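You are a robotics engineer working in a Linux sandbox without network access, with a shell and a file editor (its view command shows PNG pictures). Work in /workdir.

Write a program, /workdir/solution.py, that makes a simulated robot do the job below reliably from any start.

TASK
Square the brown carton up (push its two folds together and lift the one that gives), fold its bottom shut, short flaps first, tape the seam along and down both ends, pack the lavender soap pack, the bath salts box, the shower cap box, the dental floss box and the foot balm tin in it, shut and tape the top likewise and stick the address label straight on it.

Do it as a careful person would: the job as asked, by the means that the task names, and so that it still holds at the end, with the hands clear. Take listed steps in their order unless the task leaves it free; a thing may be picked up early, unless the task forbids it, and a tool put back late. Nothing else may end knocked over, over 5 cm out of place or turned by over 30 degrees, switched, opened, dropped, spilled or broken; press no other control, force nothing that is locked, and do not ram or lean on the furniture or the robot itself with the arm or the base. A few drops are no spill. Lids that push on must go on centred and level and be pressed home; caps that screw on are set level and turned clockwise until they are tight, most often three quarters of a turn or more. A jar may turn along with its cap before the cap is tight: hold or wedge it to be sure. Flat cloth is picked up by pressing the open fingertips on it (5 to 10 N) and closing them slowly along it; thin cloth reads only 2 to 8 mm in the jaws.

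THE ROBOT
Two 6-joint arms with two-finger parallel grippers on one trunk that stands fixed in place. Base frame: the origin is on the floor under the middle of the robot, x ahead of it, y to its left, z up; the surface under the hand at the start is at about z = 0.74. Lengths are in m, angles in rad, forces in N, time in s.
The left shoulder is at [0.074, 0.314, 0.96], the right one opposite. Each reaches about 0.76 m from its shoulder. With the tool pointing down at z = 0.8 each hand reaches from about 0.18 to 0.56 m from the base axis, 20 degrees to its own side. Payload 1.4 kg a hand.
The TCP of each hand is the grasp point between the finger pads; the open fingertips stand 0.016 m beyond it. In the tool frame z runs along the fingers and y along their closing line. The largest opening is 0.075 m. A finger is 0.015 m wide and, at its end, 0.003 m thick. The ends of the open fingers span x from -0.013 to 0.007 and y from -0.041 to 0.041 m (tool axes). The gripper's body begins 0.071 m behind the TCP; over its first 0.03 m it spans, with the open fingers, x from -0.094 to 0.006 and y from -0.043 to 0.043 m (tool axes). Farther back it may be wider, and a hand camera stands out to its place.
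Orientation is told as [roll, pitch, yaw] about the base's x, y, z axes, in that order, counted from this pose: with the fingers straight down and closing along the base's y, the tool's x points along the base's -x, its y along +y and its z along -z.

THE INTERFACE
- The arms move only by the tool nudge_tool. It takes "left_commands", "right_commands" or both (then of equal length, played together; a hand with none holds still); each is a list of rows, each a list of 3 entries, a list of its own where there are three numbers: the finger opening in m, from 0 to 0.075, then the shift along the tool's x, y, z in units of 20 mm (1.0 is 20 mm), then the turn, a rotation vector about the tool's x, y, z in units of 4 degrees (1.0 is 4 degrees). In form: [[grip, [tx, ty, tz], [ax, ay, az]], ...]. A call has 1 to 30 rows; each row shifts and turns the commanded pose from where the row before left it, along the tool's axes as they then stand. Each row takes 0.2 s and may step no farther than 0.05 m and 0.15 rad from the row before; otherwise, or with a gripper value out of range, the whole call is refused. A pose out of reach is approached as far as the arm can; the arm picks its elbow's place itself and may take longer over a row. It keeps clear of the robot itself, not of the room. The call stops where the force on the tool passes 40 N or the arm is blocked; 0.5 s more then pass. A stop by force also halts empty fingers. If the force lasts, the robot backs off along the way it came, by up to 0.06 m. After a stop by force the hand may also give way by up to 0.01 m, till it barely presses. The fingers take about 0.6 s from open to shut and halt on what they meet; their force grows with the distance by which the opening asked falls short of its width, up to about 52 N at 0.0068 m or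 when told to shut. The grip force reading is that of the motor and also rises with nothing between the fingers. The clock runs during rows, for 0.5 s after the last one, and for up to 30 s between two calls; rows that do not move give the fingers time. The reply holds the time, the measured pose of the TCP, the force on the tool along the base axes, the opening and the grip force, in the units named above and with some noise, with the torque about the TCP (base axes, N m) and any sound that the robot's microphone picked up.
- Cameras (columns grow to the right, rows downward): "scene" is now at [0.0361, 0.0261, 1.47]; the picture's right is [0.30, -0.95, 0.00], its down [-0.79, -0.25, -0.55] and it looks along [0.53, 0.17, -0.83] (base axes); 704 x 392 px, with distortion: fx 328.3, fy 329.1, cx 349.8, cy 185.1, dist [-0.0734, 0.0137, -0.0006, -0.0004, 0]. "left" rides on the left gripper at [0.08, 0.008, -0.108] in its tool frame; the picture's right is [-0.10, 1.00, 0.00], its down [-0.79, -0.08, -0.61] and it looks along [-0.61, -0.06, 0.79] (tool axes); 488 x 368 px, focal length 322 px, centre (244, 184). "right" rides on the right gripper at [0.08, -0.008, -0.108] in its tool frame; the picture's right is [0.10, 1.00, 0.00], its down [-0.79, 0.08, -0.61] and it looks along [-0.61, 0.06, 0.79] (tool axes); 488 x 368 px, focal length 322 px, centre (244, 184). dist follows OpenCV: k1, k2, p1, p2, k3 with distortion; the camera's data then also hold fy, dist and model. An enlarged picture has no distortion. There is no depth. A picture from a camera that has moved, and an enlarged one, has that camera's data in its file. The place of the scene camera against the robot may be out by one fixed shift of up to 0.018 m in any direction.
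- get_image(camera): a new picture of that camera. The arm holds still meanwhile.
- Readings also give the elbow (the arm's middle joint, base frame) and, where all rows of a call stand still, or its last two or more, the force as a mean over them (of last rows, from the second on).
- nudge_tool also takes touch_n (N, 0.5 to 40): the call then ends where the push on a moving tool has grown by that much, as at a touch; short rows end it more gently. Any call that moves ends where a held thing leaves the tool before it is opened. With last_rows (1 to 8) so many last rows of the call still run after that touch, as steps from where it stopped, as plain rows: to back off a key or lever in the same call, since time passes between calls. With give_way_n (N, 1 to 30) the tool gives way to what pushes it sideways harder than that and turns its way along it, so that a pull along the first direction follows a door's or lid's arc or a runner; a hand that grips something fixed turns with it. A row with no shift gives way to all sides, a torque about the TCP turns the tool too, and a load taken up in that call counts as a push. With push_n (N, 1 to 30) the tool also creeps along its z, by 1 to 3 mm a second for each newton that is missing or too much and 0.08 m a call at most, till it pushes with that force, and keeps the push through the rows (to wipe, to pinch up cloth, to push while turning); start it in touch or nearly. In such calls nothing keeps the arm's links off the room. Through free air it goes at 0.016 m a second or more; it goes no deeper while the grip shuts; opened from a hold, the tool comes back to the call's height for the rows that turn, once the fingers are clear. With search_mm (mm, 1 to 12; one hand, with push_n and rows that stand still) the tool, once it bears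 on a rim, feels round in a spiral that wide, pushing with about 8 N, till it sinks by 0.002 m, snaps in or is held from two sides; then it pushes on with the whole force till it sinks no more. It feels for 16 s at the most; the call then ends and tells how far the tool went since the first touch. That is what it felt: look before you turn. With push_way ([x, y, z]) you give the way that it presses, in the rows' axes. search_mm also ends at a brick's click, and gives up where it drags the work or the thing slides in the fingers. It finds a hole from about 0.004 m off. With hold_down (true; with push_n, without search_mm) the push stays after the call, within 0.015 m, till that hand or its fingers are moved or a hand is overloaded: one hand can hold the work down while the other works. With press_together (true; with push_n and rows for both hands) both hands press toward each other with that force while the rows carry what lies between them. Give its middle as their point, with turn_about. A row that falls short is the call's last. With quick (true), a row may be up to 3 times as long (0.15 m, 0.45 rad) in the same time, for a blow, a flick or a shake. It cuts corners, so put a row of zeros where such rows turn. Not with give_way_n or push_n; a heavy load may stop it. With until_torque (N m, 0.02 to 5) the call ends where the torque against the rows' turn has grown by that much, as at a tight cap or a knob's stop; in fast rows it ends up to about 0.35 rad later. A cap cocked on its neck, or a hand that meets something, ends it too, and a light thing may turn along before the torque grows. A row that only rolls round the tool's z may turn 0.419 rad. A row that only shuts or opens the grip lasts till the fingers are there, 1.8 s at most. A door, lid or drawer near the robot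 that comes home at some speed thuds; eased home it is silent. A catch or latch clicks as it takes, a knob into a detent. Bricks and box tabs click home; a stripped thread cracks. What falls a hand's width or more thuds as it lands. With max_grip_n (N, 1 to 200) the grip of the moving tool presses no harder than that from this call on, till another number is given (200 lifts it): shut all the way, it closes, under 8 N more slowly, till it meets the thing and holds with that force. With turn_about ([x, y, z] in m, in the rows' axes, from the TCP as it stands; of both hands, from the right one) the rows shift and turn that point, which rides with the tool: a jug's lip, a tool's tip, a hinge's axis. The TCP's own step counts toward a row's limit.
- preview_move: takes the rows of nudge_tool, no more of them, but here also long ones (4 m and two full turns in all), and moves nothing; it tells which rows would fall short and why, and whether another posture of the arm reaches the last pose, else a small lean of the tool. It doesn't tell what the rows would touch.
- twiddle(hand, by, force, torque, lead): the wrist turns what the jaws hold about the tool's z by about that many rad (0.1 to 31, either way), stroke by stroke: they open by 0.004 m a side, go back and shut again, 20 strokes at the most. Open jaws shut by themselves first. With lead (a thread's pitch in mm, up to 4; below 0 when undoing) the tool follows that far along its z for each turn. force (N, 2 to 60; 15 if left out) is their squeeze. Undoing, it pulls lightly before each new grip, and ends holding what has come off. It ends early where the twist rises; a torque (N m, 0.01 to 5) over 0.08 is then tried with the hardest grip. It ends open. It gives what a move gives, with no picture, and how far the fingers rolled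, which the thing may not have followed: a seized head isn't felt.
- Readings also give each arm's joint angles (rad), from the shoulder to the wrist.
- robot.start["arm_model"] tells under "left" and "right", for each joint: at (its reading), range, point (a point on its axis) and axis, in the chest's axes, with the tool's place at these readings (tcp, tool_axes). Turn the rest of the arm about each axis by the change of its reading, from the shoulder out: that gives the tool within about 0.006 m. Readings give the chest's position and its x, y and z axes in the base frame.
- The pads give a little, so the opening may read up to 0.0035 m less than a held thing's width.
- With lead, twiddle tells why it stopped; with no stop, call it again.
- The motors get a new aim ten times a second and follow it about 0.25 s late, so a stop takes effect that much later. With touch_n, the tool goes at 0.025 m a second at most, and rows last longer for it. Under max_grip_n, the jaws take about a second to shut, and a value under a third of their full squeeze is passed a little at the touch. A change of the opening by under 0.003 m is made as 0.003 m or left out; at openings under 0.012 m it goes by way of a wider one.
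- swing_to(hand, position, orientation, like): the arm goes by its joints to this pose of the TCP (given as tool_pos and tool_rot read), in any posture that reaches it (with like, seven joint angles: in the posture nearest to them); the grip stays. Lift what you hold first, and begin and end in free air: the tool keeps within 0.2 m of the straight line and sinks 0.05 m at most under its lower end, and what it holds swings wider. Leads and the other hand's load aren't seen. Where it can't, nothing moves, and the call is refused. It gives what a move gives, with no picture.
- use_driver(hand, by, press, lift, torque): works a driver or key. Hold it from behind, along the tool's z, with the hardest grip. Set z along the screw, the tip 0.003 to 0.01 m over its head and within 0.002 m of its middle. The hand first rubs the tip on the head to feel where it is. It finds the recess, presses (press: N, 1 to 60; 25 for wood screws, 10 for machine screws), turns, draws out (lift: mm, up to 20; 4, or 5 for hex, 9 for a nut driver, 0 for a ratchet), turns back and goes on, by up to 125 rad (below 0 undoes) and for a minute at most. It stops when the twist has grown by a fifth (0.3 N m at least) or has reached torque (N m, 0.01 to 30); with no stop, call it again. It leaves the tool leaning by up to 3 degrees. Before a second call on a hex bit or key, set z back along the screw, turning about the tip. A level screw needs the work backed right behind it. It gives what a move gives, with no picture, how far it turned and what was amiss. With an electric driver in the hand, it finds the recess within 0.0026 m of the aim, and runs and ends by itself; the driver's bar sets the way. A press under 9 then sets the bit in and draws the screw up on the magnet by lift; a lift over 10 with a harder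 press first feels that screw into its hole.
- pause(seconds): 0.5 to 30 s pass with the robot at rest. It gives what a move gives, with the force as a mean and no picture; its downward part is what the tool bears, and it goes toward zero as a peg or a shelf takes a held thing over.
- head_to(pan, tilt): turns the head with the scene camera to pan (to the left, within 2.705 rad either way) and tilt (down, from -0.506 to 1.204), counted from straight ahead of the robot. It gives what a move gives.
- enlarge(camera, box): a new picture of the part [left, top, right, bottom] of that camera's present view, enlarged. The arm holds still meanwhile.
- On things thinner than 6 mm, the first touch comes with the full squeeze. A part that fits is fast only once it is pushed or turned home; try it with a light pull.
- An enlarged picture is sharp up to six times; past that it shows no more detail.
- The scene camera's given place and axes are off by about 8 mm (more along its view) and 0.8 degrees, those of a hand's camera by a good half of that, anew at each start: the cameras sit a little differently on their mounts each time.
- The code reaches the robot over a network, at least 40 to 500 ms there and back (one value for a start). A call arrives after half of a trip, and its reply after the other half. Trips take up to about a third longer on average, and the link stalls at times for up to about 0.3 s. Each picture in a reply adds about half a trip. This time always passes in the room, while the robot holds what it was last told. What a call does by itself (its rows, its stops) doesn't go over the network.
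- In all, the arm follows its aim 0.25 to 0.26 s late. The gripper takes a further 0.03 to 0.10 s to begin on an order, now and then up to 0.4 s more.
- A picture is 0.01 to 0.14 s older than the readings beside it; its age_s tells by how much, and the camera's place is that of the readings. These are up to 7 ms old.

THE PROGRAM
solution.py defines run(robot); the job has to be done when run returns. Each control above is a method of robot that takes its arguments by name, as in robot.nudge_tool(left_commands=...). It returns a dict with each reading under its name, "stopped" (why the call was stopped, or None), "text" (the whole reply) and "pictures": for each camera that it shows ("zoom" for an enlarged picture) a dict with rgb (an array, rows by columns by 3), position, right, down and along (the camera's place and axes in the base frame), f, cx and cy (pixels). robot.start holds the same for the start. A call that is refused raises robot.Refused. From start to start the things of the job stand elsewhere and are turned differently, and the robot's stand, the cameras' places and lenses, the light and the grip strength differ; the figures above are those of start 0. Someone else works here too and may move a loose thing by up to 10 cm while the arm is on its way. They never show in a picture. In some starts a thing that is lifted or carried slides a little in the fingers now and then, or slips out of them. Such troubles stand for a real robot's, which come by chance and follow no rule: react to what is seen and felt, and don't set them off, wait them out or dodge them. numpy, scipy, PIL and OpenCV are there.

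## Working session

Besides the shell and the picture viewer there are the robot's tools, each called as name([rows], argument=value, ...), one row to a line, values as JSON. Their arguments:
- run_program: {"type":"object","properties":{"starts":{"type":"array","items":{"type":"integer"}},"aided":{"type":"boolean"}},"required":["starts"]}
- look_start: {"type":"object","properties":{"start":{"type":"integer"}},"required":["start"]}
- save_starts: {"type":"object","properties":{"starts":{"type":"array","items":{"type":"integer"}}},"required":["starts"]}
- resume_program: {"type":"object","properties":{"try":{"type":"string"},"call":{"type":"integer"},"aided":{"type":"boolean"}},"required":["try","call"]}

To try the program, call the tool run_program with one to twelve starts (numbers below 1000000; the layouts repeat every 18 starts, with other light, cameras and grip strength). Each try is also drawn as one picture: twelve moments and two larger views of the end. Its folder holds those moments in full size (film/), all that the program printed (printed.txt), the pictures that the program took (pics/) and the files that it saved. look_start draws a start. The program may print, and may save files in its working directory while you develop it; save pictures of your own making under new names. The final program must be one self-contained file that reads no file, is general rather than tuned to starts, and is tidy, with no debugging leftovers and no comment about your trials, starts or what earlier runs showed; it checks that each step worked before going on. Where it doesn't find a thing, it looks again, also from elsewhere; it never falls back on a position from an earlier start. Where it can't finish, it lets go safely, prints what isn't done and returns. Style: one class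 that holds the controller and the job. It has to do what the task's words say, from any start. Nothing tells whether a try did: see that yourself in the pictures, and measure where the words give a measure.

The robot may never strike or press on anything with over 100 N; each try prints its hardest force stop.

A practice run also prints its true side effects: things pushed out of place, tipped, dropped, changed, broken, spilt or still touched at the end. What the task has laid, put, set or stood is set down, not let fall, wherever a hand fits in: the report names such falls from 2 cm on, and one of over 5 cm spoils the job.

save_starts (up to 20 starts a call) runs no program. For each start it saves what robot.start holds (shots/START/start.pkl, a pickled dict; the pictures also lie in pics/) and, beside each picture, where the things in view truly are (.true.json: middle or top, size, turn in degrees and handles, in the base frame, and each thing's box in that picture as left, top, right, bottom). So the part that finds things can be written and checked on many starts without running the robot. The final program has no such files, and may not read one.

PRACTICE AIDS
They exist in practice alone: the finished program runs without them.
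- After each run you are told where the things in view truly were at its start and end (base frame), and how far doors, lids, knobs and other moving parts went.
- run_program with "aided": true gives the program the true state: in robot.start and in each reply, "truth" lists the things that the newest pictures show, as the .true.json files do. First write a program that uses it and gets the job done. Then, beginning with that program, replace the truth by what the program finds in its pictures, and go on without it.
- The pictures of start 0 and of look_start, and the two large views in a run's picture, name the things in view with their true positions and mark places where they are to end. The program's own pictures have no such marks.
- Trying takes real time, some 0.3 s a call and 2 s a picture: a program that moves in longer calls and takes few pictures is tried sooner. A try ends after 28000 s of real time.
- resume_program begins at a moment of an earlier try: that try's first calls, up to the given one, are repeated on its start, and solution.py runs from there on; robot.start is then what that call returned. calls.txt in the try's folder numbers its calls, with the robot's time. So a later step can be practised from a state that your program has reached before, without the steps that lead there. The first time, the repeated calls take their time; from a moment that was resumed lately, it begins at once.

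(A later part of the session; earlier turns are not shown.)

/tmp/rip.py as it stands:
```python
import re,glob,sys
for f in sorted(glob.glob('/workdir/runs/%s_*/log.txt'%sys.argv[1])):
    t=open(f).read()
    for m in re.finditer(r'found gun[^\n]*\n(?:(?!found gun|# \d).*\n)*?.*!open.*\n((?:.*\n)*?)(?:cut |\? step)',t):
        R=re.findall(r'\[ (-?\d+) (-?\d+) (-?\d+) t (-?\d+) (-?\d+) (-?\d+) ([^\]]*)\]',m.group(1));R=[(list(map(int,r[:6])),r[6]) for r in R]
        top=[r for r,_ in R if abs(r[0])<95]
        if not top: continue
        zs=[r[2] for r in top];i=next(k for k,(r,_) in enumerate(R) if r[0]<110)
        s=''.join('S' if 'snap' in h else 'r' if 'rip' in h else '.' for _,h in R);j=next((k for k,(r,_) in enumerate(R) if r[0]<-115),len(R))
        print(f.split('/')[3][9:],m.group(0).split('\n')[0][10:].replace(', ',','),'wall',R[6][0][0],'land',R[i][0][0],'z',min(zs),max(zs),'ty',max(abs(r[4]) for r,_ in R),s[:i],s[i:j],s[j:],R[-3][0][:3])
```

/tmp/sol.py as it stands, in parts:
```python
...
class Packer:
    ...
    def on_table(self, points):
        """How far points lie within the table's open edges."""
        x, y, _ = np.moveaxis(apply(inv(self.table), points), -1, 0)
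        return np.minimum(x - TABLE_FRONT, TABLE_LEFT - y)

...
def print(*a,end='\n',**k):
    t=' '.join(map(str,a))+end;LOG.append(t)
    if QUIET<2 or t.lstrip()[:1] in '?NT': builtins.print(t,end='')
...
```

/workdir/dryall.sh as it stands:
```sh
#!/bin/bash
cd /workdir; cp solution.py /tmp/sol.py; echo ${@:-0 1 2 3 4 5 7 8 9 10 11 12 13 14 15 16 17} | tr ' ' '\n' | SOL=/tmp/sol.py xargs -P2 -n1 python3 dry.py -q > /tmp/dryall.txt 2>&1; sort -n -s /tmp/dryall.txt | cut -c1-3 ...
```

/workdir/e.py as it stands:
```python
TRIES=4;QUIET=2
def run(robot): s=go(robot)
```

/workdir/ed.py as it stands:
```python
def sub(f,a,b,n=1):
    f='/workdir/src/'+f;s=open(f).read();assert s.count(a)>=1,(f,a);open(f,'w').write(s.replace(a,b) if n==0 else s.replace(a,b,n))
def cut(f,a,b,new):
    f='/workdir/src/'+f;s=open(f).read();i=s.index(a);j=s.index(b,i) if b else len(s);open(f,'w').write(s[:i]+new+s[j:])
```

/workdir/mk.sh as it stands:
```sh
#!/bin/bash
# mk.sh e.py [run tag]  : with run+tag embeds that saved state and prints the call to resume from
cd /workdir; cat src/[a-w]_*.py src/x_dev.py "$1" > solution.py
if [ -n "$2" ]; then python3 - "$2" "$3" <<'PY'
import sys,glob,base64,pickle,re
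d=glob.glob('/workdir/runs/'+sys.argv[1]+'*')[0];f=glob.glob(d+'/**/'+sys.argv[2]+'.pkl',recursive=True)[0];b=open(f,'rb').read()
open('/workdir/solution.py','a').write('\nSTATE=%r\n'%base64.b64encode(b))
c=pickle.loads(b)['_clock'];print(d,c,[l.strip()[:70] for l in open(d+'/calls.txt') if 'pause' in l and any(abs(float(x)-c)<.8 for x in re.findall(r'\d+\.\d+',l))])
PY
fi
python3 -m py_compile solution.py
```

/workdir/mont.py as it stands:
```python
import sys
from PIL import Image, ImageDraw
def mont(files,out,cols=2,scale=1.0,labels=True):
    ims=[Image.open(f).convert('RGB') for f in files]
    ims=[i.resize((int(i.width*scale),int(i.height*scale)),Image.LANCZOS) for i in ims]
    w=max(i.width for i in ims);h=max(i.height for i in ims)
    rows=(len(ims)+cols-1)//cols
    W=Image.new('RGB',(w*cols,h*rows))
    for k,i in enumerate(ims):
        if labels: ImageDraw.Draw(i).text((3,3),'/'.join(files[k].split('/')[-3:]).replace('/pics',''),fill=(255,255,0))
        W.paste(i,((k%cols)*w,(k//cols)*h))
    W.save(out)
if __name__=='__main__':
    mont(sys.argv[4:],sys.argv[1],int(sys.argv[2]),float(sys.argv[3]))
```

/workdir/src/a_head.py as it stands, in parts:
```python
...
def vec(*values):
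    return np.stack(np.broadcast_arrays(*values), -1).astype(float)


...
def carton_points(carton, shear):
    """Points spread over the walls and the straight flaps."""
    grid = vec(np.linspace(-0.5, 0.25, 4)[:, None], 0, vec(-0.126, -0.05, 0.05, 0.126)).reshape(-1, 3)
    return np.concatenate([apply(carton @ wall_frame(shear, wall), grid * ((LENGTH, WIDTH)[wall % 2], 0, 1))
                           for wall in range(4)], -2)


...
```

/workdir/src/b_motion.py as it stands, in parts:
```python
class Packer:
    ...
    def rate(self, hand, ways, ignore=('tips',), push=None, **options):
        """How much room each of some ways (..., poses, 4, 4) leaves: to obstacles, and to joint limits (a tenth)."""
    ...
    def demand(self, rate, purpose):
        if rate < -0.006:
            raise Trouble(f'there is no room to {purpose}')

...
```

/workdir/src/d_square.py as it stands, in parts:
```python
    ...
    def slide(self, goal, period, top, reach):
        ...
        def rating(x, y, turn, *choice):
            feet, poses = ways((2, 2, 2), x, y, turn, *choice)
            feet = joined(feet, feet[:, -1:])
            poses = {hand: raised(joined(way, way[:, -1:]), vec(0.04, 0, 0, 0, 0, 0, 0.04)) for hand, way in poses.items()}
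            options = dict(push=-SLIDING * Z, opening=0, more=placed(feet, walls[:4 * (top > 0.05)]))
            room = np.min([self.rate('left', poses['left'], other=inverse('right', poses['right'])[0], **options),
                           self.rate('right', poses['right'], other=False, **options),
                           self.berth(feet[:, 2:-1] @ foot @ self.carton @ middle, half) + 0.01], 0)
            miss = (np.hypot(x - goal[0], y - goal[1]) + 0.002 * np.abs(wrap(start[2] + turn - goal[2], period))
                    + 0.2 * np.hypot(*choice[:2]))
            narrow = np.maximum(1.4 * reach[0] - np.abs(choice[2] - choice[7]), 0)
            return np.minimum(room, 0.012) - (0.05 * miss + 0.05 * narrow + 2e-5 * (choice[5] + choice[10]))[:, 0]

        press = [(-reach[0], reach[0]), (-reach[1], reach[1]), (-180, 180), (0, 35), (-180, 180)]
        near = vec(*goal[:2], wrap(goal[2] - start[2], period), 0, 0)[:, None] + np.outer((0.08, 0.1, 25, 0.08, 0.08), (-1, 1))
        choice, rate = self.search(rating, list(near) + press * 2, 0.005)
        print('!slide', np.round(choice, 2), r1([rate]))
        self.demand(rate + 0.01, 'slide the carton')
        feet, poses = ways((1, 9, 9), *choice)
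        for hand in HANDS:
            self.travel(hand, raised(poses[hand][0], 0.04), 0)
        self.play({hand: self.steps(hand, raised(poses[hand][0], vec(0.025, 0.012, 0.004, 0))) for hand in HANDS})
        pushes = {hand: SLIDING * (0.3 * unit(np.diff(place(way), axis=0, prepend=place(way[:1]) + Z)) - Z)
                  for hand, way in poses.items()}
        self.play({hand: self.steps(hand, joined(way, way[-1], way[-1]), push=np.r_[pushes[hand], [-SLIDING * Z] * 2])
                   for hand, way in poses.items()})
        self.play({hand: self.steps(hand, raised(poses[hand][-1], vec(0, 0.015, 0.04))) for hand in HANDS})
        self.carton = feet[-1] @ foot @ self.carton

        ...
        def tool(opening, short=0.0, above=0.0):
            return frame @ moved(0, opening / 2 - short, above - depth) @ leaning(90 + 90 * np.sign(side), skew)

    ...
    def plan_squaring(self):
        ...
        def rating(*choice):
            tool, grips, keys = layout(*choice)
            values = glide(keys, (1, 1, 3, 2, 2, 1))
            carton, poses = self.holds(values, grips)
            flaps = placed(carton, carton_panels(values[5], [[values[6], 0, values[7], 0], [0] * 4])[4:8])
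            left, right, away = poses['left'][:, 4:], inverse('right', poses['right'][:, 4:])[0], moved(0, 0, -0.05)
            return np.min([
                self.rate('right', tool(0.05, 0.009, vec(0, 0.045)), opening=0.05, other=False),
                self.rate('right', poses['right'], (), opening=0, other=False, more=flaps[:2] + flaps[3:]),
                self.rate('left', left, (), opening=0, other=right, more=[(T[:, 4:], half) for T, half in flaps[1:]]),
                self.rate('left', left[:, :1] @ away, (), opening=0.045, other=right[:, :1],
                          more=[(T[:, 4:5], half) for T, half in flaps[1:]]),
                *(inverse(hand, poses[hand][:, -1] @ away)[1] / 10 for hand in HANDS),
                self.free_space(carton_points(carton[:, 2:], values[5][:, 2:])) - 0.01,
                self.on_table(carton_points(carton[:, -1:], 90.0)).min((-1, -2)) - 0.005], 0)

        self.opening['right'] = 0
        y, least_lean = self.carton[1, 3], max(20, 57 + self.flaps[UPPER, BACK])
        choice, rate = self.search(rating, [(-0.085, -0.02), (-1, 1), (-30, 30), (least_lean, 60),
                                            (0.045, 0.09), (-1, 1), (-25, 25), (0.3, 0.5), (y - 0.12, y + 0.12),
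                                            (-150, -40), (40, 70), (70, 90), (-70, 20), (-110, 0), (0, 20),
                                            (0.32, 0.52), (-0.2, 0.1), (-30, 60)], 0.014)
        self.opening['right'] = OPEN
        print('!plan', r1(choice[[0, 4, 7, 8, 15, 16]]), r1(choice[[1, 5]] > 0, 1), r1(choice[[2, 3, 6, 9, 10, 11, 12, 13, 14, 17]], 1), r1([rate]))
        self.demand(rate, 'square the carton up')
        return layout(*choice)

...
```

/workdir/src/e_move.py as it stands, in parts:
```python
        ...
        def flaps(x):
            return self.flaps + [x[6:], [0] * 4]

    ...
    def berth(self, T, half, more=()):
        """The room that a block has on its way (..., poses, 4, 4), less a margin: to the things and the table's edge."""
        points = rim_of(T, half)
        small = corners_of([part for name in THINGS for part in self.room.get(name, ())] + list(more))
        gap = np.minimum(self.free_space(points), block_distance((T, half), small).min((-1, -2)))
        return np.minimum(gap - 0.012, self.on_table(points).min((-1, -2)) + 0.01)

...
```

View /workdir/runs/110_start53/film/03_166s.png

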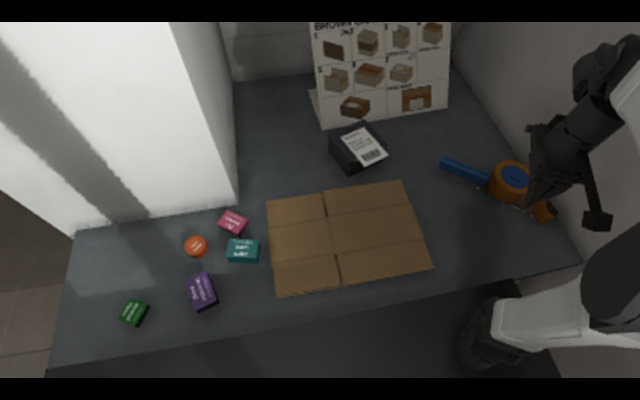

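```bash
cd /workdir && cat > /tmp/p.py <<'E'
from ed import *
sub('d_square.py',"self.berth(feet[:, 2:-1] @ foot @ self.carton @ middle, half) + 0.01], 0)","self.berth(feet[:, 2:-1] @ foot @ self.carton @ middle, half) + 0.018], 0)")
sub('d_square.py',"""        self.demand(rate + 0.01, 'slide the carton')
""","""        self.demand(rate + 0.01, 'slide the carton')
        if np.hypot(*(choice[:2] - start[:2])) + 0.002 * abs(choice[2]) < 0.012:
            return
""")
sub('d_square.py',"""            return np.min([
                self.rate('right', tool(0.05, 0.009, vec(0, 0.045)), opening=0.05, other=False),
                self.rate('right', poses['right'], (), opening=0, other=False, more=flaps[:2] + flaps[3:]),
""","""            rooms = np.minimum(0.014, [
                self.rate('right', tool(0.05, 0.009, vec(0, 0.045)), opening=0.05, other=False) + 0.004,
                self.rate('right', poses['right'], (), opening=0, other=False, more=flaps[:2] + flaps[3:]) + 0.004,
""")
sub('d_square.py',"""                self.on_table(carton_points(carton[:, -1:], 90.0)).min((-1, -2)) - 0.005], 0)
""","""                self.on_table(carton_points(carton[:, -1:], 90.0)).min((-1, -2)) - 0.005])
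            return 0.7 * rooms.min(0) + 0.3 * rooms.mean(0)
""")
sub('d_square.py',"(-150, -40), (40, 70)","(-160, -40), (40, 70)")
sub('d_square.py',"(-30, 60)], 0.014)","(-30, 60)], 0.0139)")
E
PYTHONPATH=. python3 /tmp/p.py && ./mk.sh e.py && ./dryall.sh 17 9 && grep -h '!slide\|!pinch\|!plan' /tmp/dry/17.txt /tmp/dry/9.txt | cut -c1-200
```

```text
9 calls 491 cpu 123 drags 10 gaps 3 
17 calls 464 cpu 126 drags 8 gaps 7 
!slide [  0.39  -0.14   6.69   0.     0.    -0.15  -0.01 103.05   0.   -56.97   0.1   -0.   -22.74   0.67  80.09] [8]
!slide [   0.39   -0.14    0.33   -0.     -0.     -0.13   -0.02  -45.86    1.87   -1.39    0.15    0.02  -75.95    0.   -158.52] [8]
!pinch [44] [1, 2, 51, 52]
!plan [-85, 68, 372, -120, 331, -110] [1, 1] [-30, 34, 23, -160, 48, 87, -64, 0, 10, -9] [8]
!slide [  0.42  -0.1    3.43   0.     0.    -0.1   -0.04 -30.1    0.    -1.87   0.15  -0.01 159.89   1.7   13.45] [11]
!pinch [-10] [1, 25, 50, 57]
!pinch [-10] [1, 25, 49, 57]
!plan [-39, 69, 340, 20, 329, -31] [1, 1] [0, 35, 22, -137, 50, 85, -51, -25, 12, 13] [14]
!slide [  0.44   0.06  35.47  -0.06  -0.05  -0.09  -0.02 -21.68  19.22  92.11   0.08  -0.04  76.16  25.35 -16.18] [10]
```

```bash
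cd /workdir && sed -i "s/self.demand(rate, 'square the carton up')/self.demand(rate - 0.003, 'square the carton up')/" src/d_square.py && cat src/x_dev.py && printf 'TRIES=2;QUIET=0;LAST=6\ndef run(robot): s=go(robot)\n' > e_t.py && ./mk.sh e_t.py 110_start2 s6
```

```text
    # dev helpers
    def truth(s,name):
        for t in s.state.get('truth',[]):
            if t['name']==name: return t
    def dfound(s,name,p):
        t=s.truth({'carton':'brown carton','gun':'blue tape gun','label':'address label'}.get(name,name));F=s.things[name];e=''
        if t:
            G=flat_pose(*t['centre'][:2],t['yaw']);G=G@moved(.075,0,0) if name=='carton' else G@spun(Z,90) if name=='label' else G
            e=r1(place(F)[:2]-place(G)[:2])+[round(wrap(yaw_of(F)-yaw_of(G),180 if name in GOODS else 360))]
        print('found',name.split()[0],(p['hand'] or 's')[0],r1(F[:2,3])+[round(yaw_of(F))],e,round(s.misfit*1e3))
    def dstep(s,n,name):
        if n<getattr(s,'dfirst',0): return True
        if n>LAST: raise Stop()
        s.dfirst=n;s.dn=0
        if n: s.dsave('s%d'%n)
        print('\n#',n,name,'t=%d'%s.state['clock'],'cpu=%d'%time.process_time())
    def dtrouble(s,t):
        import traceback
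        print('? step',s.dfirst,str(t)[:150],*[f'{f.name}:{f.lineno}' for f in traceback.extract_tb(t.__traceback__)[1:]][:4]);s.dn+=1
        if s.overview is not None: s.scene_picture()
        if s.dn>=TRIES: raise Stop()
    def angles(s):
        out=[]
        for t in s.state.get('truth',[]):
            if 'now' in t and abs(t['now'])>=3 and abs(t['now']-90)>=3 and 'back wall' not in t['name']: out.append(''.join(w[0] for w in t['name'].split()[2:]).upper()+'=%g'%t['now'])
            if t['name']=='brown carton': out.append(f"C{r1(t['centre'])}y{t['yaw']:g}t{t['tilt']}".replace(' ',''))
        return ' '.join(sorted(out))
    def dsave(s,tag):
        d={k:v for k,v in s.__dict__.items() if k not in('robot','state')}
        d['overview']={k:(v if k in('f','cx','cy','pose','given','hand') else np.zeros((392,704,0))) for k,v in d['overview'].items()}
        s.state.update(s.robot.pause(seconds=.5));d['_clock']=s.state['clock']
        pickle.dump(d,open(tag+'.pkl','wb'))
    def dcheck(s):
        (c,r),(d,t)=[arm_balls(h,inverse(h,s.command[h])[0],s.opening[h]) for h in HANDS]
        g=ball_gap(c,r,d,t)
        m=min(inverse(h,s.command[h])[1] for h in HANDS)
        p=min((block_distance(o,a[4:])-b[4:]).min() for o in s.room['robot'] for a,b in((c,r),(d,t)))
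        f=sys._getframe()
        while f.f_back and f.f_code.co_name in('dcheck','play','move','follow'):f=f.f_back
        if g<.012 or m<.012 or p<.008: print('!cmdgap',r1([g,m,p]),f.f_code.co_name,f.f_lineno)
    def dwatch(s):
        W=s.__dict__.setdefault('dw',{});f=sys._getframe(2);names=[]
        while f and f.f_code.co_name not in('work','go','run'):
            if f.f_code.co_name not in('play','move','follow','<lambda>'): names.append(f'{f.f_code.co_name}:{f.f_lineno}')
            f=f.f_back
        who=' '.join(names[:3]);[print('?said',l[:110],who) for l in s.state['text'].split('\n') if l and not l.startswith(('clock','left_','right_','left joints','right joints','chest','head pan','heard','truth','(')) and not s.state['stopped']];mine=[c[0] for c in s.carried.values() if c]
        for t in s.state.get('truth',[]):
            n=t['name']
            if 'centre' not in t or 'now' in t or 'inside' in n or 'plug' in n: continue
            v=np.r_[np.array(t['centre'])*1e3,t.get('yaw',0),t.get('tilt',0)];d=v-W.setdefault(n,v);d[3]=wrap(d[3])
            if np.abs(d).max()>3:
                W[n]=v
                busy=any(w.split(':')[0] in('tip_over','carry','drag','slide_flat','square_up') for w in names[:2]) and not who.startswith('travel')
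                if any(m in n for m in mine) or busy and ('carton' in n or n in s.packed): continue
                print('MOVED',n,r1(d,1),who)
    def dheld(s,name):
        t,c=s.truth(name),s.truth('brown carton')
        if t and c:
            mine=s.tool('left')@inv(s.carried['left'][1])@moved(0,0,s.sizes[name][2]/2);front=s.carton@wall_frame(90.,0)@moved(0,-CARD/2,0)
            print('!held err',r1((np.array(t['centre'])-c['centre']-place(mine)+place(front))@floor_of(s.carton)[:3,:3]))
    def dload(s):
        import base64
        s.load=dict.fromkeys(HANDS);s.stands=[];s.sizes=dict(GOODS);s.trims={h:np.zeros(6) for h in HANDS};s.__dict__.update(pickle.loads(base64.b64decode(STATE)))
        if 'gun_home' in s.__dict__: s.homes={'gun':s.gun_home}
    def rollrep(s,S):
        RP=apply(inv(TAPING),ROLLER);L=inv(S)@s.tool('right')@inv(TAPING)
        print('[',*r1(s.roller(S)),'t',*r1(s.rolling[7:]),s.state.get('text','').partition('heard:')[2].split('\n')[0],end=']')
    def rep(s,t,w=.22,P=None,C=None):
        C=s.carton if C is None else C
        if w: s.scene_picture(place(C) if P is None else P,w)
        print(t,*[f"{h[0]}{r1(apply(inv(C),s.tip(h)))}F{r1(s.force(h)@C[:3,:3],1)}w{s.state[h+'_grip_width']*1e3:.1f}".replace(' ','') for h in HANDS],s.angles(),s.state['stopped'][:60] if s.state.get('stopped') else '')

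import pickle,json,time,sys,builtins
LOG=[]
def print(*a,end='\n',**k):
    t=' '.join(map(str,a))+end;LOG.append(t)
    if QUIET<2 or t.lstrip()[:1] in '?NT': builtins.print(t,end='')
QUIET=0
LAST,TRIES=99,4
class Stop(Exception): pass
def go(robot):
    s=resume(robot) if 'STATE' in globals() else Packer(robot)
    try: s.work()
    except Stop: pass
    finally: open('log.txt','w').write(''.join(LOG))
    return s
np.set_printoptions(precision=4,suppress=True,linewidth=170)
def r1(a,k=1e3): return [int(round(float(x)*k)) for x in np.ravel(a)]
def resume(robot):
    s=Packer.__new__(Packer);s.robot=robot;s.state=dict(robot.start);s.random=np.random.default_rng(0);s.dload();return s
/workdir/runs/110_start2 385.5 ['179 385.5 s pause']
```

resume_program(try="110_start2", call=179, aided=true)

```text
start 2: the program ran to its end; ended at 761 s after 221 calls; force stops 0; side effects: none; picture: runs/111_start2/film.png
truly, at the start (base frame, m): brown carton middle [0.298, 0.084, 0.742], turned -95.0 degrees; lavender soap pack middle [0.351, 0.502, 0.754], turned 3.0 degrees; brown carton inside top [0.253, 0.088, 0.818], turned -95.0 degrees; bath salts box middle [0.31, 0.286, 0.759], turned -138.0 degrees; shower cap box middle [0.334, 0.407, 0.751], turned -97.0 degrees; dental floss box middle [0.434, 0.345, 0.75], turned 90.0 degrees; foot balm tin middle [0.254, 0.429, 0.752], turned 131.0 degrees; brown carton left wall middle [0.3, 0.119, 0.748], turned to 2.0 degrees (shut 90.0, open 0.0); brown carton back wall middle [0.286, -0.065, 0.751], turned to 178.0 degrees (shut 90.0, open 0.0); brown carton front bottom flap middle [0.209, 0.092, 0.742], turned to 0.0 degrees (shut 90.0, open 0.0); brown carton left bottom flap middle [0.216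, 0.126, 0.748], turned to 0.0 degrees (shut 90.0, open 0.0); brown carton back bottom flap middle [0.197, -0.058, 0.751], turned to 0.0 degrees (shut 90.0, open 0.0); brown carton front top flap middle [0.386, 0.077, 0.742], turned to 0.0 degrees (shut 90.0, open 0.0); brown carton left top flap middle [0.385, 0.113, 0.748], turned to 0.0 degrees (shut 90.0, open 0.0); brown carton back top flap middle [0.374, -0.072, 0.751], turned to 0.0 degrees (shut 90.0, open 0.0); blue tape gun middle [0.399, -0.349, 0.769], turned 28.0 degrees
truly, at the end (base frame, m): brown carton middle [0.499, 0.034, 0.866], turned 164.0 degrees; lavender soap pack middle [0.351, 0.502, 0.754], turned 3.0 degrees; brown carton inside top [0.478, -0.04, 0.911], turned 164.0 degrees; bath salts box middle [0.31, 0.286, 0.759], turned -138.0 degrees; shower cap box middle [0.334, 0.407, 0.751], turned -97.0 degrees; dental floss box middle [0.434, 0.345, 0.75], turned 90.0 degrees; foot balm tin middle [0.254, 0.429, 0.752], turned 131.0 degrees; address label middle [0.635, -0.138, 0.815], turned -82.0 degrees; blue tape gun middle [0.371, -0.358, 0.769], turned 34.0 degrees; wall lamp plug middle [0.498, 0.662, 1.122], turned -90.0 degrees; brown carton back wall middle [0.453, -0.113, 0.866], turned to 91.9 degrees (shut 90.0, open 0.0); brown carton back bottom flap middle [0.463, -0.076, 0.917], turned to 90.3 degrees (shut 90.0, open 0.0); brown carton back top flap middle [0.453, -0.112, 0.778], turned to 1.3 degrees (shut 90.0, open 0.0); brown carton right bottom flap middle [0.405, -0.02, 0.913], turned to 91.0 degrees (shut 90.0, open 0.0); wall lamp cord middle [0.495, 0.596, 1.343]
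truly, parts that move: brown carton left wall turns from 90 (shut) to 0 (open) degrees: 2 at the start, 2 to 135 on the way, 88.1 at the end; brown carton back wall turns from 90 (shut) to 0 (open) degrees: 178 at the start, 45 to 178 on the way, 91.9 at the end; brown carton front bottom flap turns from 90 (shut) to 0 (open) degrees: 0 at the start, -12.1 to 90.4 on the way, 90.4 at the end; brown carton left bottom flap turns from 90 (shut) to 0 (open) degrees: 0 at the start, -1 to 154.5 on the way, 93.1 at the end; brown carton back bottom flap turns from 90 (shut) to 0 (open) degrees: 0 at the start, -86.6 to 90.4 on the way, 90.3 at the end; brown carton front top flap turns from 90 (shut) to 0 (open) degrees: 0 at the start, 0 to 10.6 on the way, 0.5 at the end; brown carton left top flap turns from 90 (shut) to 0 (open) degrees: 0 at the start, -0.2 to 0 on the way, -0.2 at the end; brown carton back top flap turns from 90 (shut) to 0 (open) degrees: 0 at the start, -1 to 1.3 on the way, 1.3 at the end
49]F[5,0,20]w34.3 r[-20,381,-41]F[0,0,-2]w21.9 C[499,38,866]y158t90 LBF=93.1 
[ 136 -2 -60 t 3 2 5 ][ 132 -2 -50 t 5 3 11 ][ 130 1 -50 t 4 5 11 ][ 128 1 -50 t 3 4 11 ][ 127 1 -50 t 2 3 11 ][ 124 1 -50 t 2 2 11  rip][ 123 -4 -38 t 1 1 11  rip][ 124 -4 -32 t 1 4 10 ][ 124 -2 -15 t 1 6 12  rip][ 125 -2 -15 t 0 7 11 ][ 126 -1 -14 t 0 9 10 ][ 127 1 -12 t 0 9 10 ][ 127 1 -10 t 0 9 10 ][ 125 3 -4 t 0 8 11 ][ 125 3 -1 t 0 6 10 ][ 125 3 0 t 0 4 8 ][ 120 2 5 t 0 2 9 ][ 122 1 6 t 0 1 6 ][ 125 0 5 t 0 1 6 ][ 123 -2 8 t -3 0 6 ][ 113 2 15 t -5 1 10 ][ 103 -2 12 t -3 0 9 ][ 104 -2 16 t 0 1 10 ][ 105 -2 11 t 2 2 7 ][ 106 -1 11 t 4 4 5  rip][ 106 -2 10 t 6 4 4 ][ 107 -1 9 t 7 5 3 ][ 108 0 9 t 8 6 2 ][ 109 2 8 t 8 6 2 ][ 108 3 9 t 8 5 1 ][ 104 3 9 t 3 3 1 ][ 90 2 9 t -5 1 1 ][ 71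 0 9 t -10 0 1 ][ 57 0 9 t -12 0 0 ][ 47 -2 9 t -12 0 0  snap, rip][ 34 -2 10 t -13 2 0  rip][ 20 2 10 t -13 3 0 ][ 10 2 10 t -12 2 0 ][ 0 2 10 t -12 1 0 ]hold l[-30,-54,57]F[1,0,12]w39.8 r[-26,-26,240]F[-1,-1,6]w21.9 C[499,36,866]y158t90 LBF=93.1 
[ -16 -1 10 t -12 0 0 ][ -22 -1 10 t -9 0 0 ][ -31 -1 10 t -8 1 0 ][ -44 -1 10 t -8 1 0 ][ -52 -1 9 t -6 2 0 ][ -62 -1 9 t -5 2 0 ][ -71 0 9 t -4 3 0 ][ -80 0 8 t -4 3 0  snap][ -82 1 9 t -4 3 0 ][ -87 0 10 t -5 3 0 ][ -91 0 11 t -5 3 0 ][ -94 1 12 t -5 3 0 ][ -98 1 12 t -5 2 0 ][ -102 1 12 t -5 2 0 ][ -121 2 -1 t -5 1 0 ][ -120 -13 -21 t -5 0 0 ][ -118 -11 -24 t 10 7 30 ][ -118 -2 -21 t 7 14 30 ][ -117 2 -19 t 5 15 27 ][ -117 5 -20 t 4 14 20 ][ -118 5 -31 t 3 11 13 ][ -119 4 -42 t 2 8 7 ][ -119 2 -56 t 2 5 3 ]MOVED brown carton [0, -4, 0, 0, 0] roll:2219 run_tape:2350 tape:2307
[ -118 -4 -60 t 1 4 3 ]MOVED brown carton [0, -1, 0, 6, 0] roll:2219 run_tape:2350 tape:2307
[ -110 -8 -61 t 1 7 4 ][ -111 -3 -58 t 1 11 7 ][ -113 5 -53 t 1 13 7 ][ -115 9 -50 t 0 10 5 ]cut l[-32,-54,57]F[0,0,12]w39.6 r[173,-34,173]F[8,4,0]w21.9 C[499,34,866]y164t90 LBF=93.1 
[ -116 8 -50 t 0 5 1 ][ -117 7 -50 t 0 0 -4 ][ -121 6 -53 t 0 -5 -8 ][ -130 -1 -64 t 0 -8 -10 ][ -140 -13 -72 t 0 -7 -6 ][ -152 -7 -67 t 0 0 1 ]!survey [464, -35, 866] [164, 88] [90, 92, 90, 93, 0, 0, 0, 0] [91] front [488, 38, 866]
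!ripple 50(4) -26(4) 0(3) 42(4)
!survey [464, -36, 866] [164, 88] [90, 92, 90, 93, 0, 0, 0, 0] [92] front [488, 38, 866]
!ripple 50(4) -34(3) 0(3) 42(4)
seen l[330,-381,132]F[0,0,-1]w40.3 r[104,427,134]F[0,0,0]w59.9 C[499,34,866]y164t90 
!taped [24, 26, 25, 25, 25, 25, 26, 26, 25, 26, 25, 26, 26, 26, 26, 26, 25, 25, 10, 10, 25]
? step 6 the tape does not cover the seam tape:2315
```

```bash
cd /workdir; cat rip.py; python3 rip.py 111; python3 rip.py 110 | cut -c1-250; grep -n '!here\|!there' runs/111_start2/log.txt | cut -c1-200; ls runs/111_start2/pics | tail -12; grep -n "ROLLER\|CUTTING\|TAIL\|ROLLED\|TAPING_RANGES\|GUN_" src/a_head.py | cut -c1-220; grep -n "def gun_at" -A8 src/a_head.py
```

```text
import re,glob,sys
for f in sorted(glob.glob('/workdir/runs/%s_*/log.txt'%sys.argv[1])):
    t=open(f).read()
    for part in t.split('\nshut l')[1:]:
        part=re.split(r'\n# \d|\n\? step',part)[0]
        R=re.findall(r'\[ (-?\d+) (-?\d+) (-?\d+) t (-?\d+) (-?\d+) (-?\d+) ([^\]]*)\]',part);R=[(list(map(int,r[:6])),r[6]) for r in R]
        top=[r for r,_ in R if abs(r[0])<95]
        if not top: continue
        zs=[r[2] for r in top];i=next(k for k,(r,_) in enumerate(R) if r[0]<110)
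        s=''.join('S' if 'snap' in h else 'r' if 'rip' in h else '.' for _,h in R);j=next((k for k,(r,_) in enumerate(R) if r[0]<-115),len(R))
        h=re.findall(r'!here \[\s*(\S+)\s+(\S+)\s+(\S+)\s+(\S+)\s+(\S+)',t[:t.index(part)])[-1]
        print(f.split('/')[3][9:].rjust(2),*[round(float(x)*(1000 if k==2 else 1)) for k,x in enumerate(h)],'wall',R[6][0][0],'land',*R[i-1][0][:3:2],'>',*R[i][0][:3:2],'z',min(zs),max(zs),'ty',max(abs(r[4]) for r,_ in R),s[:i],s[i:j],s[j:-5],R[-6][0][2])
 2 92 90 50 88 37 wall 121 land 117 14 > 85 19 z 12 19 ty 11 ......r.r............ ...........Srr.r.r.r..r....r... ...r.......S. -54
 2 85 90 -1 90 36 wall 123 land 113 15 > 103 12 z 8 12 ty 15 .....rr.r............ ...r.........Sr..........S...... ............... -50
14 90 68 50 86 27 wall 121 land 115 5 > 88 10 z 5 10 ty 6 ....r..r.r...... ..S....rr.r.rr.rr.r....... .....r.r.r..S. -57
14 92 89 50 88 34 wall 122 land 114 6 > 88 10 z 5 10 ty 9 ....r..r.r...... ..r...rrrr.rr.r.rr....... ......r.r.rSS -60
15 94 95 50 90 37 wall 124 land 120 3 > 99 10 z 6 9 ty 9 ....r..r.r..... ..r...rrr.rr.r.rr.r.r..... ......rr.r....S. -57
15 93 93 47 90 37 wall 124 land 116 7 > 94 12 z 7 12 ty 8 ....r..r.r...... .r....rrr.rr.r.rr.r...... .....rrrS..S. -56
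 2 90 90 48 89 37 wall 125 land 121 11 > 95 16 z 12 15 ty 17 ......rr.......... .S....rrr.rr.rr.r.r.r..... ....rr.r..S. -62
 2 85 87 48 81 36 wall 125 land 118 8 > 94 13 z 10 13 ty 13 ....r..r.......r .r....rr.rr.rr.rr.r..r... ....rrrS.rS. -58
36 91 88 35 87 34 wall 125 land 118 5 > 95 8 z 5 10 ty 13 ....r.r.r....r... .r....rrrr.r.rr.rr..r.... ....rrr...S. -55
36 91 93 50 87 36 wall 123 land 117 5 > 97 11 z 9 11 ty 8 ....r..r....... .r....rr.rr.rr.rr.r...... r...r.rrS..S. -58
37 92 89 9 90 26 wall 125 land 124 0 > 100 8 z 1 8 ty 11 ....r..r.r.... r.r....rr.r..r.r..r.rr...... .....r..r....S. -57
37 95 96 47 85 29 wall 125 land 118 5 > 90 9 z 8 10 ty 7 ....r.r..r..... ..r...rrrr.r.r.rr.r...... ....r.r.rS..S. -58
39 92 88 46 90 36 wall 125 land 118 10 > 92 12 z 10 12 ty 8 ....r..r..r...... .r....rrrr.r.rr.r.r.r.... ....rrr...S. -57
39 89 79 50 86 33 wall 124 land 119 6 > 97 12 z 9 11 ty 8 ....r..r....... .rr....rrrr.rr.r.rr...... .....rr.rS..S. -57
40 93 96 45 90 33 wall 125 land 123 2 > 97 11 z 10 14 ty 10 ....r..r.r...... ..r...r.rrr.rr.r.rr..r..... ....rr.r....S. -58
40 91 84 49 84 28 wall 125 land 113 12 > 93 12 z 11 15 ty 9 ....r..r........ .r....r.rrr.rr.rr.r..r... ....r.rS.S. -58
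41 87 89 12 85 23 wall 127 land 120 7 > 95 9 z 7 13 ty 11 ....r..r.r...... r.r...rrrr.r.r.r.rr..r.... ....r.r.r...S. -57
41 87 72 48 74 25 wall 124 land 113 18 > 93 19 z 16 19 ty 40 .................. ......................... ............... -45
41 93 92 14 88 27 wall 124 land 119 7 > 91 11 z 8 14 ty 9 ....r..r.r..... ..r...rrr.rr.r.r.r.r.r.... ....rr.rSrrS. -56
43 91 89 -8 88 36 wall 126 land 122 5 > 91 10 z 8 12 ty 11 ....r..r.r......r r....r.rrrr.rr..r.r..r..... ....rrr..S. -60
43 91 81 50 81 38 wall 126 land 118 8 > 93 10 z 9 11 ty 6 ....r..r..r..... ..r...rrr.rr.r.rr.r..r... .....r.rrS.S. -56
53 91 88 47 86 37 wall 124 land 119 6 > 91 10 z 8 10 ty 20 ....r..r.r....r. ..r...r........S......... ................. -48
53 91 89 31 87 35 wall 124 land 119 5 > 88 8 z 7 9 ty 8 ....r..r....... ..S...rrrr.rr.r.rr.r..... .......rrr..S. -57
53 90 84 43 86 38 wall 123 land 117 8 > 93 13 z 10 13 ty 11 ....S..r........ ..r...rrrr.r.r.rr.r..r... .....rrrS..S. -56
 9 92 81 50 78 37 wall 124 land 125 -2 > 103 8 z 7 9 ty 8 ....r..r.r.... rr.....rrr.rr.r.rr.r.r.... .....r.rr...S. -59
 9 93 76 20 83 25 wall 121 land 116 4 > 98 9 z 8 11 ty 6 ....r..r.r..... ..r....rrr.rr.r.rr.r..r... ....r.r.rS..S. -57
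3:!here [87.083 83.044  0.038 82.431 38.    34.631 -0.072 15.    -0.082  0.545 55.    79.594] [-39]
4:!there [  0.452  -0.026 153.054  94.557  91.756   0.02   90.     36.318  38.     -0.069  35.595  -0.017 -65.055  48.164 139.402] [7]
14:!here [ 92.314  89.893   0.05   87.823  36.828  38.     -0.08   18.207  -0.04  -66.125  33.895 101.928] [8]
40:!here [ 85.143  89.605  -0.001  90.     35.951  37.766  -0.078  28.642   0.032 -71.015  43.686 138.008] [10]
341_right.json
341_right.png
347_left.json
347_left.png
350_zoom.json
350_zoom.png
446_zoom.json
446_zoom.png
447_zoom.json
447_zoom.png
448_zoom.json
448_zoom.png
387:ROLLER, ROLLER_RADIUS = vec(0.1415, -0.0505, 0.031), 0.012
389:GUN_BLOCKS = [block((-.1535, -.029, 0), (-.03, -.007, .047)), block((-.018, -.046, 0), (.09, .062, .058)),
391:GUN_BALLS = np.array([(x, HANDLE_Y, .029, .02) for x in (-.138, -.11, -.08, -.05)]
400:ROLLED, TAIL, LAST_TAIL, CUTTING = LENGTH / 2 + CARD + ROLLER_RADIUS, 0.05, 0.057, 66.0
402:TAPING_RANGES = [(85, 105), (65, 100), (-0.01, 0.05), (60, 90), (22, 38), (22, 38),
439:    return np.concatenate(np.broadcast_arrays(force, apply(inv(TAPING), ROLLER)), -1)
444:    return seam @ moved(x, 0, z) @ spun(Y, pitch) @ spun(X, 90) @ pose(-ROLLER)
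465:    balls = GUN_BALLS if size is None else vec(vec(-0.2, 0.2) * size[0], 0, size[2] / 2, 0.03)
547:SHAPES = {'gun': GUN_BLOCKS, 'label': FEEDER}
442:def gun_at(seam, x, z, pitch):
443-    """The gun with its roller's axis at x, z in the seam's plane and its head pitched down."""
444-    return seam @ moved(x, 0, z) @ spun(Y, pitch) @ spun(X, 90) @ pose(-ROLLER)
445-
446-
447-# The goods with their sizes, and the two rows in which they are packed: each thing's place along the carton.
448-GOODS = {'lavender soap pack': vec(0.075, 0.05, 0.028), 'bath salts box': vec(0.07, 0.045, 0.038),
449-         'shower cap box': vec(0.062, 0.045, 0.022), 'dental floss box': vec(0.05, 0.045, 0.02),
450-         'foot balm tin': vec(0.051, 0.051, 0.025)}
```

```bash
cd /workdir && grep -v '^seen\|^!ripple\|^!survey' runs/111_start2/log.txt | sed -n 5,36p | cut -c1-1500 | sed 's/ t [-0-9]* [-0-9]* [-0-9]* / /g'; ls runs/111_start2/pics/*zoom.png
```

```text
!drag 1 [8] left 0 [ 0.08  1.   63.  ] [452, -26, 153] [0]
!glance left [-4, -1, 0] [-2, 0, 0, 0] [12, 94]
flap l[78,-45,85]F[-1,-1,0]w2.6 r[-258,431,134]F[0,0,0]w61.7 BBF=45.1 C[542,69,867]y123t90 FBF=42.7 LBF=93.1 
!here [ 92.314  89.893   0.05   87.823  36.828  38.     -0.08   18.207  -0.04  -66.125  33.895 101.928] [8]
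!canturn [6]
found gun r [343, -358, 35] [-9, 2, 0] 26
!glance left [2, -1, -4] [-1, 0, -1, 0] [11, 85]
shut l[87,-1,51]F[2,0,17]w34.5 r[-47,384,-40]F[-1,-1,-2]w21.9 C[498,37,866]y154t90 LBF=93.1 
!open [(18212, 0), (11367, 0)]
[ 135 -2 -62 ][ 131 -1 -52 ][ 129 -1 -52 ][ 128 -1 -52 ][ 126 0 -51 ][ 124 -1 -50 ]MOVED brown carton [-5, 3, 2, 1, 0] roll:2219 run_tape:2332 tape:2307
[ 121 -2 -38  rip][ 119 0 -29 ]MOVED brown carton [-4, 2, 4, 0, 0] roll:2219 run_tape:2332 tape:2307
[ 116 -1 -17  rip][ 116 -1 -14 ][ 117 0 -12 ][ 118 1 -10 ][ 117 1 -10 ][ 116 2 -3 ][ 116 1 -2 ][ 116 1 0 ][ 116 0 3 ][ 116 0 5 ][ 116 0 11 ][ 116 -1 12 ][ 117 -1 14 ]MOVED brown carton [6, -4, -7, 0, 0] roll:2219 roll_up:2236 run_tape:2336
[ 85 0 19 ][ 88 2 18 ][ 88 2 17 ][ 88 2 17 ][ 89 1 16 ][ 89 1 15 ][ 90 1 14 ][ 87 1 14 ][ 85 1 15 ][ 83 2 15 ][ 70 2 15 ]hold l[42,-55,57]F[1,0,11]w39.1 r[-91,-24,247]F[0,0,7]w21.9 C[497,37,866]y154t90 LBF=93.1 
[ 47 -1 15  snap, rip][ 31 -1 15  rip][ 15 -1 15  rip][ 2 -1 15 ][ -9 -1 15  rip][ -18 -3 14 ][ -24 -7 14  rip][ -39 -8 13 ][ -61 1 12  rip][ -74 4 12 ][ -85 3 12 ][ -86 2 13  rip][ -88 1 14 ][ -91 0 14 ][ -94 1 15 ][ -99 1 15 ][ -102 1 15  rip][ -107 0 14 ][ -110 0 15 ][ -113 0 15 ][ -129 -4 -5 ][ -125 -5 -9 ][ -126 -3 -10 ][ -125 -1 -9  rip]MOVED brown carton [2, 2, 0, 4, 0] roll:2219 run_tape:2347 tape:2307
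[ -118 0 -9 ][ -118 1 -20 ][ -118 2 -34 ][ -118 1 -45 ][ -118 0 -55 ][ -117 -1 -59 ][ -116 -1 -58 ][ -116 1 -55  snap]cut l[40,-54,57]F[0,0,11]w39.1 r[201,-30,156]F[7,2,0]w21.9 C[500,39,866]y158t90 LBF=93.1 
[ -117 3 -54 ][ -117 4 -54 ][ -119 3 -56 ][ -127 0 -64 ][ -139 -4 -64 ][ -150 -1 -60 ]!survey [456, -30, 866] [158, 88] [90, 92, 90, 93, 0, 0, 0, 0] [100] front [487, 40, 866]
!taped [25, 25, 25, 26, 26, 24, 25, 25, 26, 25, 25, 26, 26, 26, 26, 26, 26, 25, 10, 10, 10]
? step 6 the tape does not cover the seam tape:2315
!here [ 85.143  89.605  -0.001  90.     35.951  37.766  -0.078  28.642   0.032 -71.015  43.686 138.008] [10]
!canturn [6]
found gun r [354, -355, 35] [-9, 3, 0] 24
!glance left [1, -1, -4] [0, 0, 0, 0] [8, 94]
shut l[105,0,49]F[5,0,20]w34.3 r[-20,381,-41]F[0,0,-2]w21.9 C[499,38,866]y158t90 LBF=93.1 
[ 136 -2 -60 ][ 132 -2 -50 ][ 130 1 -50 ][ 128 1 -50 ][ 127 1 -50 ][ 124 1 -50  rip][ 123 -4 -38  rip][ 124 -4 -32 ][ 124 -2 -15  rip][ 125 -2 -15 ][ 126 -1 -14 ][ 127 1 -12 ][ 127 1 -10 ][ 125 3 -4 ][ 125 3 -1 ][ 125 3 0 ][ 120 2 5 ][ 122 1 6 ][ 125 0 5 ][ 123 -2 8 ][ 113 2 15 ][ 103 -2 12 ][ 104 -2 16 ][ 105 -2 11 ][ 106 -1 11  rip][ 106 -2 10 ][ 107 -1 9 ][ 108 0 9 ][ 109 2 8 ][ 108 3 9 ][ 104 3 9 ][ 90 2 9 ][ 71 0 9 ][ 57 0 9 ][ 47 -2 9  snap, rip][ 34 -2 10  rip][ 20 2 10 ][ 10 2 10 ][ 0 2 10 ]hold l[-30,-54,57]F[1,0,12]w39.8 r[-26,-26,240]F[-1,-1,6]w21.9 C[499,36,866]y158t90 LBF=93.1 
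[ -16 -1 10 ][ -22 -1 10 ][ -31 -1 10 ][ -44 -1 10 ][ -52 -1 9 ][ -62 -1 9 ][ -71 0 9 ][ -80 0 8  snap][ -82 1 9 ][ -87 0 10 ][ -91 0 11 ][ -94 1 12 ][ -98 1 12 ][ -102 1 12 ][ -121 2 -1 ][ -120 -13 -21 ][ -118 -11 -24 ][ -118 -2 -21 ][ -117 2 -19 ][ -117 5 -20 ][ -118 5 -31 ][ -119 4 -42 ][ -119 2 -56 ]MOVED brown carton [0, -4, 0, 0, 0] roll:2219 run_tape:2350 tape:2307
[ -118 -4 -60 ]MOVED brown carton [0, -1, 0, 6, 0] roll:2219 run_tape:2350 tape:2307
[ -110 -8 -61 ][ -111 -3 -58 ][ -113 5 -53 ][ -115 9 -50 ]cut l[-32,-54,57]F[0,0,12]w39.6 r[173,-34,173]F[8,4,0]w21.9 C[499,34,866]y164t90 LBF=93.1 
[ -116 8 -50 ][ -117 7 -50 ][ -121 6 -53 ][ -130 -1 -64 ][ -140 -13 -72 ][ -152 -7 -67 ]!survey [464, -35, 866] [164, 88] [90, 92, 90, 93, 0, 0, 0, 0] [91] front [488, 38, 866]
!taped [24, 26, 25, 25, 25, 25, 26, 26, 25, 26, 25, 26, 26, 26, 26, 26, 25, 25, 10, 10, 25]
? step 6 the tape does not cover the seam tape:2315
runs/111_start2/pics/228_zoom.png
runs/111_start2/pics/239_zoom.png
runs/111_start2/pics/334_zoom.png
runs/111_start2/pics/335_zoom.png
runs/111_start2/pics/336_zoom.png
runs/111_start2/pics/339_zoom.png
runs/111_start2/pics/350_zoom.png
runs/111_start2/pics/446_zoom.png
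runs/111_start2/pics/447_zoom.png
runs/111_start2/pics/448_zoom.png
```

```bash
cd /workdir && python3 mont.py v/a.png 2 1 runs/111_start2/pics/{336,448}_zoom.png && sed -n 383,446p src/a_head.py | cut -c1-200
```

```text
# Tape gun, lying on its side: x along the handle toward the head, z up from the table.
ROLL, ROLL_RADIUS = vec(0.036, 0.008, 0.031), 0.054
ROLLER, ROLLER_RADIUS = vec(0.1415, -0.0505, 0.031), 0.012
HANDLE_Y, HANDLE_WIDTH = -0.0178, 0.022
GUN_BLOCKS = [block((-.1535, -.029, 0), (-.03, -.007, .047)), block((-.018, -.046, 0), (.09, .062, .058)),
              block((.09, -.0625, 0), (.1535, -.015, .058))]
GUN_BALLS = np.array([(x, HANDLE_Y, .029, .02) for x in (-.138, -.11, -.08, -.05)]
                     + [(.036 + .04 * np.cos(a), .008 + .04 * np.sin(a), z, .018)
                        for a in np.arange(10) * np.pi / 5 for z in (.014, .044)]
                     + [(x, y, z, .014) for x, y in ((.1415, -.0505), (.11, -.036)) for z in (.012, .031, .048)])
# To tape with the gun, the hand takes it with the camera over the roll.
TAPING = moved(-0.036, HANDLE_Y, 0.007) @ leaning(0, 15, 180)
CARRYING_RANGES = [(-0.09, -0.055), (10, 45)]

# The roller's distance from the carton's middle on an end wall, the tape's length down it, the pitch that cuts.
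ROLLED, TAIL, LAST_TAIL, CUTTING = LENGTH / 2 + CARD + ROLLER_RADIUS, 0.05, 0.057, 66.0
# Pitches of the gun and the place where the left hand changes its hold; then the left hand's two holds.
TAPING_RANGES = [(85, 105), (65, 100), (-0.01, 0.05), (60, 90), (22, 38), (22, 38),
                 (-0.08, -0.04), (15, 50), (-0.082, 0.04), (-110, 30), (20, 55), (40, 220)]
ALONG_WALL, ALONG_TOP, GENTLY = 6.0, 8.0, 2.6
SHUTTING, HOLD_DOWN, HOLD_OPENING, LEAST_CREASE = 17.0, 13.0, 0.04, 33
# Where a lower long flap is gripped at its end; the ranges of a grip on a free edge and of the tipped carton's place.
CORNER_GRIP = 0.089
TIPPING_RANGES = [(-0.08, 0.08), (-1, 1), SKEWS, (0.3, 0.55), (-0.28, 0.15), (-120, 120)]


def pressing(surface, x, y, *lean):
    """The half open tool with its lower fingertip on a level surface."""
    T = leaning(*lean)
    return surface @ moved(x, y, 0.001 + HOLD_OPENING / 2 * np.abs(T[..., 2, 1])) @ T


def lifted(T, times=1):
    """A tool pose drawn back along the fingers and upward."""
    return raised(T @ moved(0, 0, -0.018 * times), 0.012 * times)


def around(grasp):
    """The poses from which a hand comes to a grasp, and to which it lifts what it has taken."""
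    return joined(lifted(grasp, HOVER), raised(grasp, vec(0, 0.04, 0.08)))


def carrying(along, tilt):
    """A grasp for moving the gun on the table, with the camera over the handle."""
    return moved(along, HANDLE_Y, 0.007) @ leaning(0, tilt)


def corner_grip(wall, end, height, tilt):
    """The tool at one end of a long flap, reaching in through the slot between the flaps."""
    return flap_frame(90.0, wall, 0.0) @ flap_grip(end * CORNER_GRIP, height, end, 180 - tilt)


def roller_push(seam, along, upward):
    force = np.multiply(seam[..., :3, 0], along[..., None]) + upward[..., None] * Z
    return np.concatenate(np.broadcast_arrays(force, apply(inv(TAPING), ROLLER)), -1)


def gun_at(seam, x, z, pitch):
    """The gun with its roller's axis at x, z in the seam's plane and its head pitched down."""
    return seam @ moved(x, 0, z) @ spun(Y, pitch) @ spun(X, 90) @ pose(-ROLLER)
```

View /workdir/v/a.png

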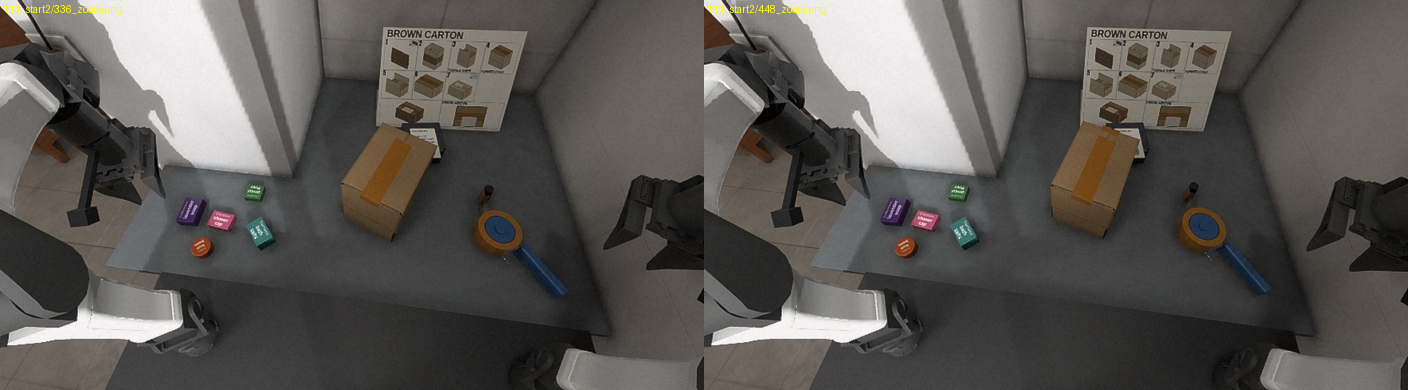

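```bash
cd /workdir && python3 mont.py v/a.png 2 1 runs/111_start2/pics/{335,447}_zoom.png && python3 - <<'E'
import cv2
a=cv2.imread('/workdir/v/a.png');print(a.shape)
E
```

```text
(390, 1408, 3)
```

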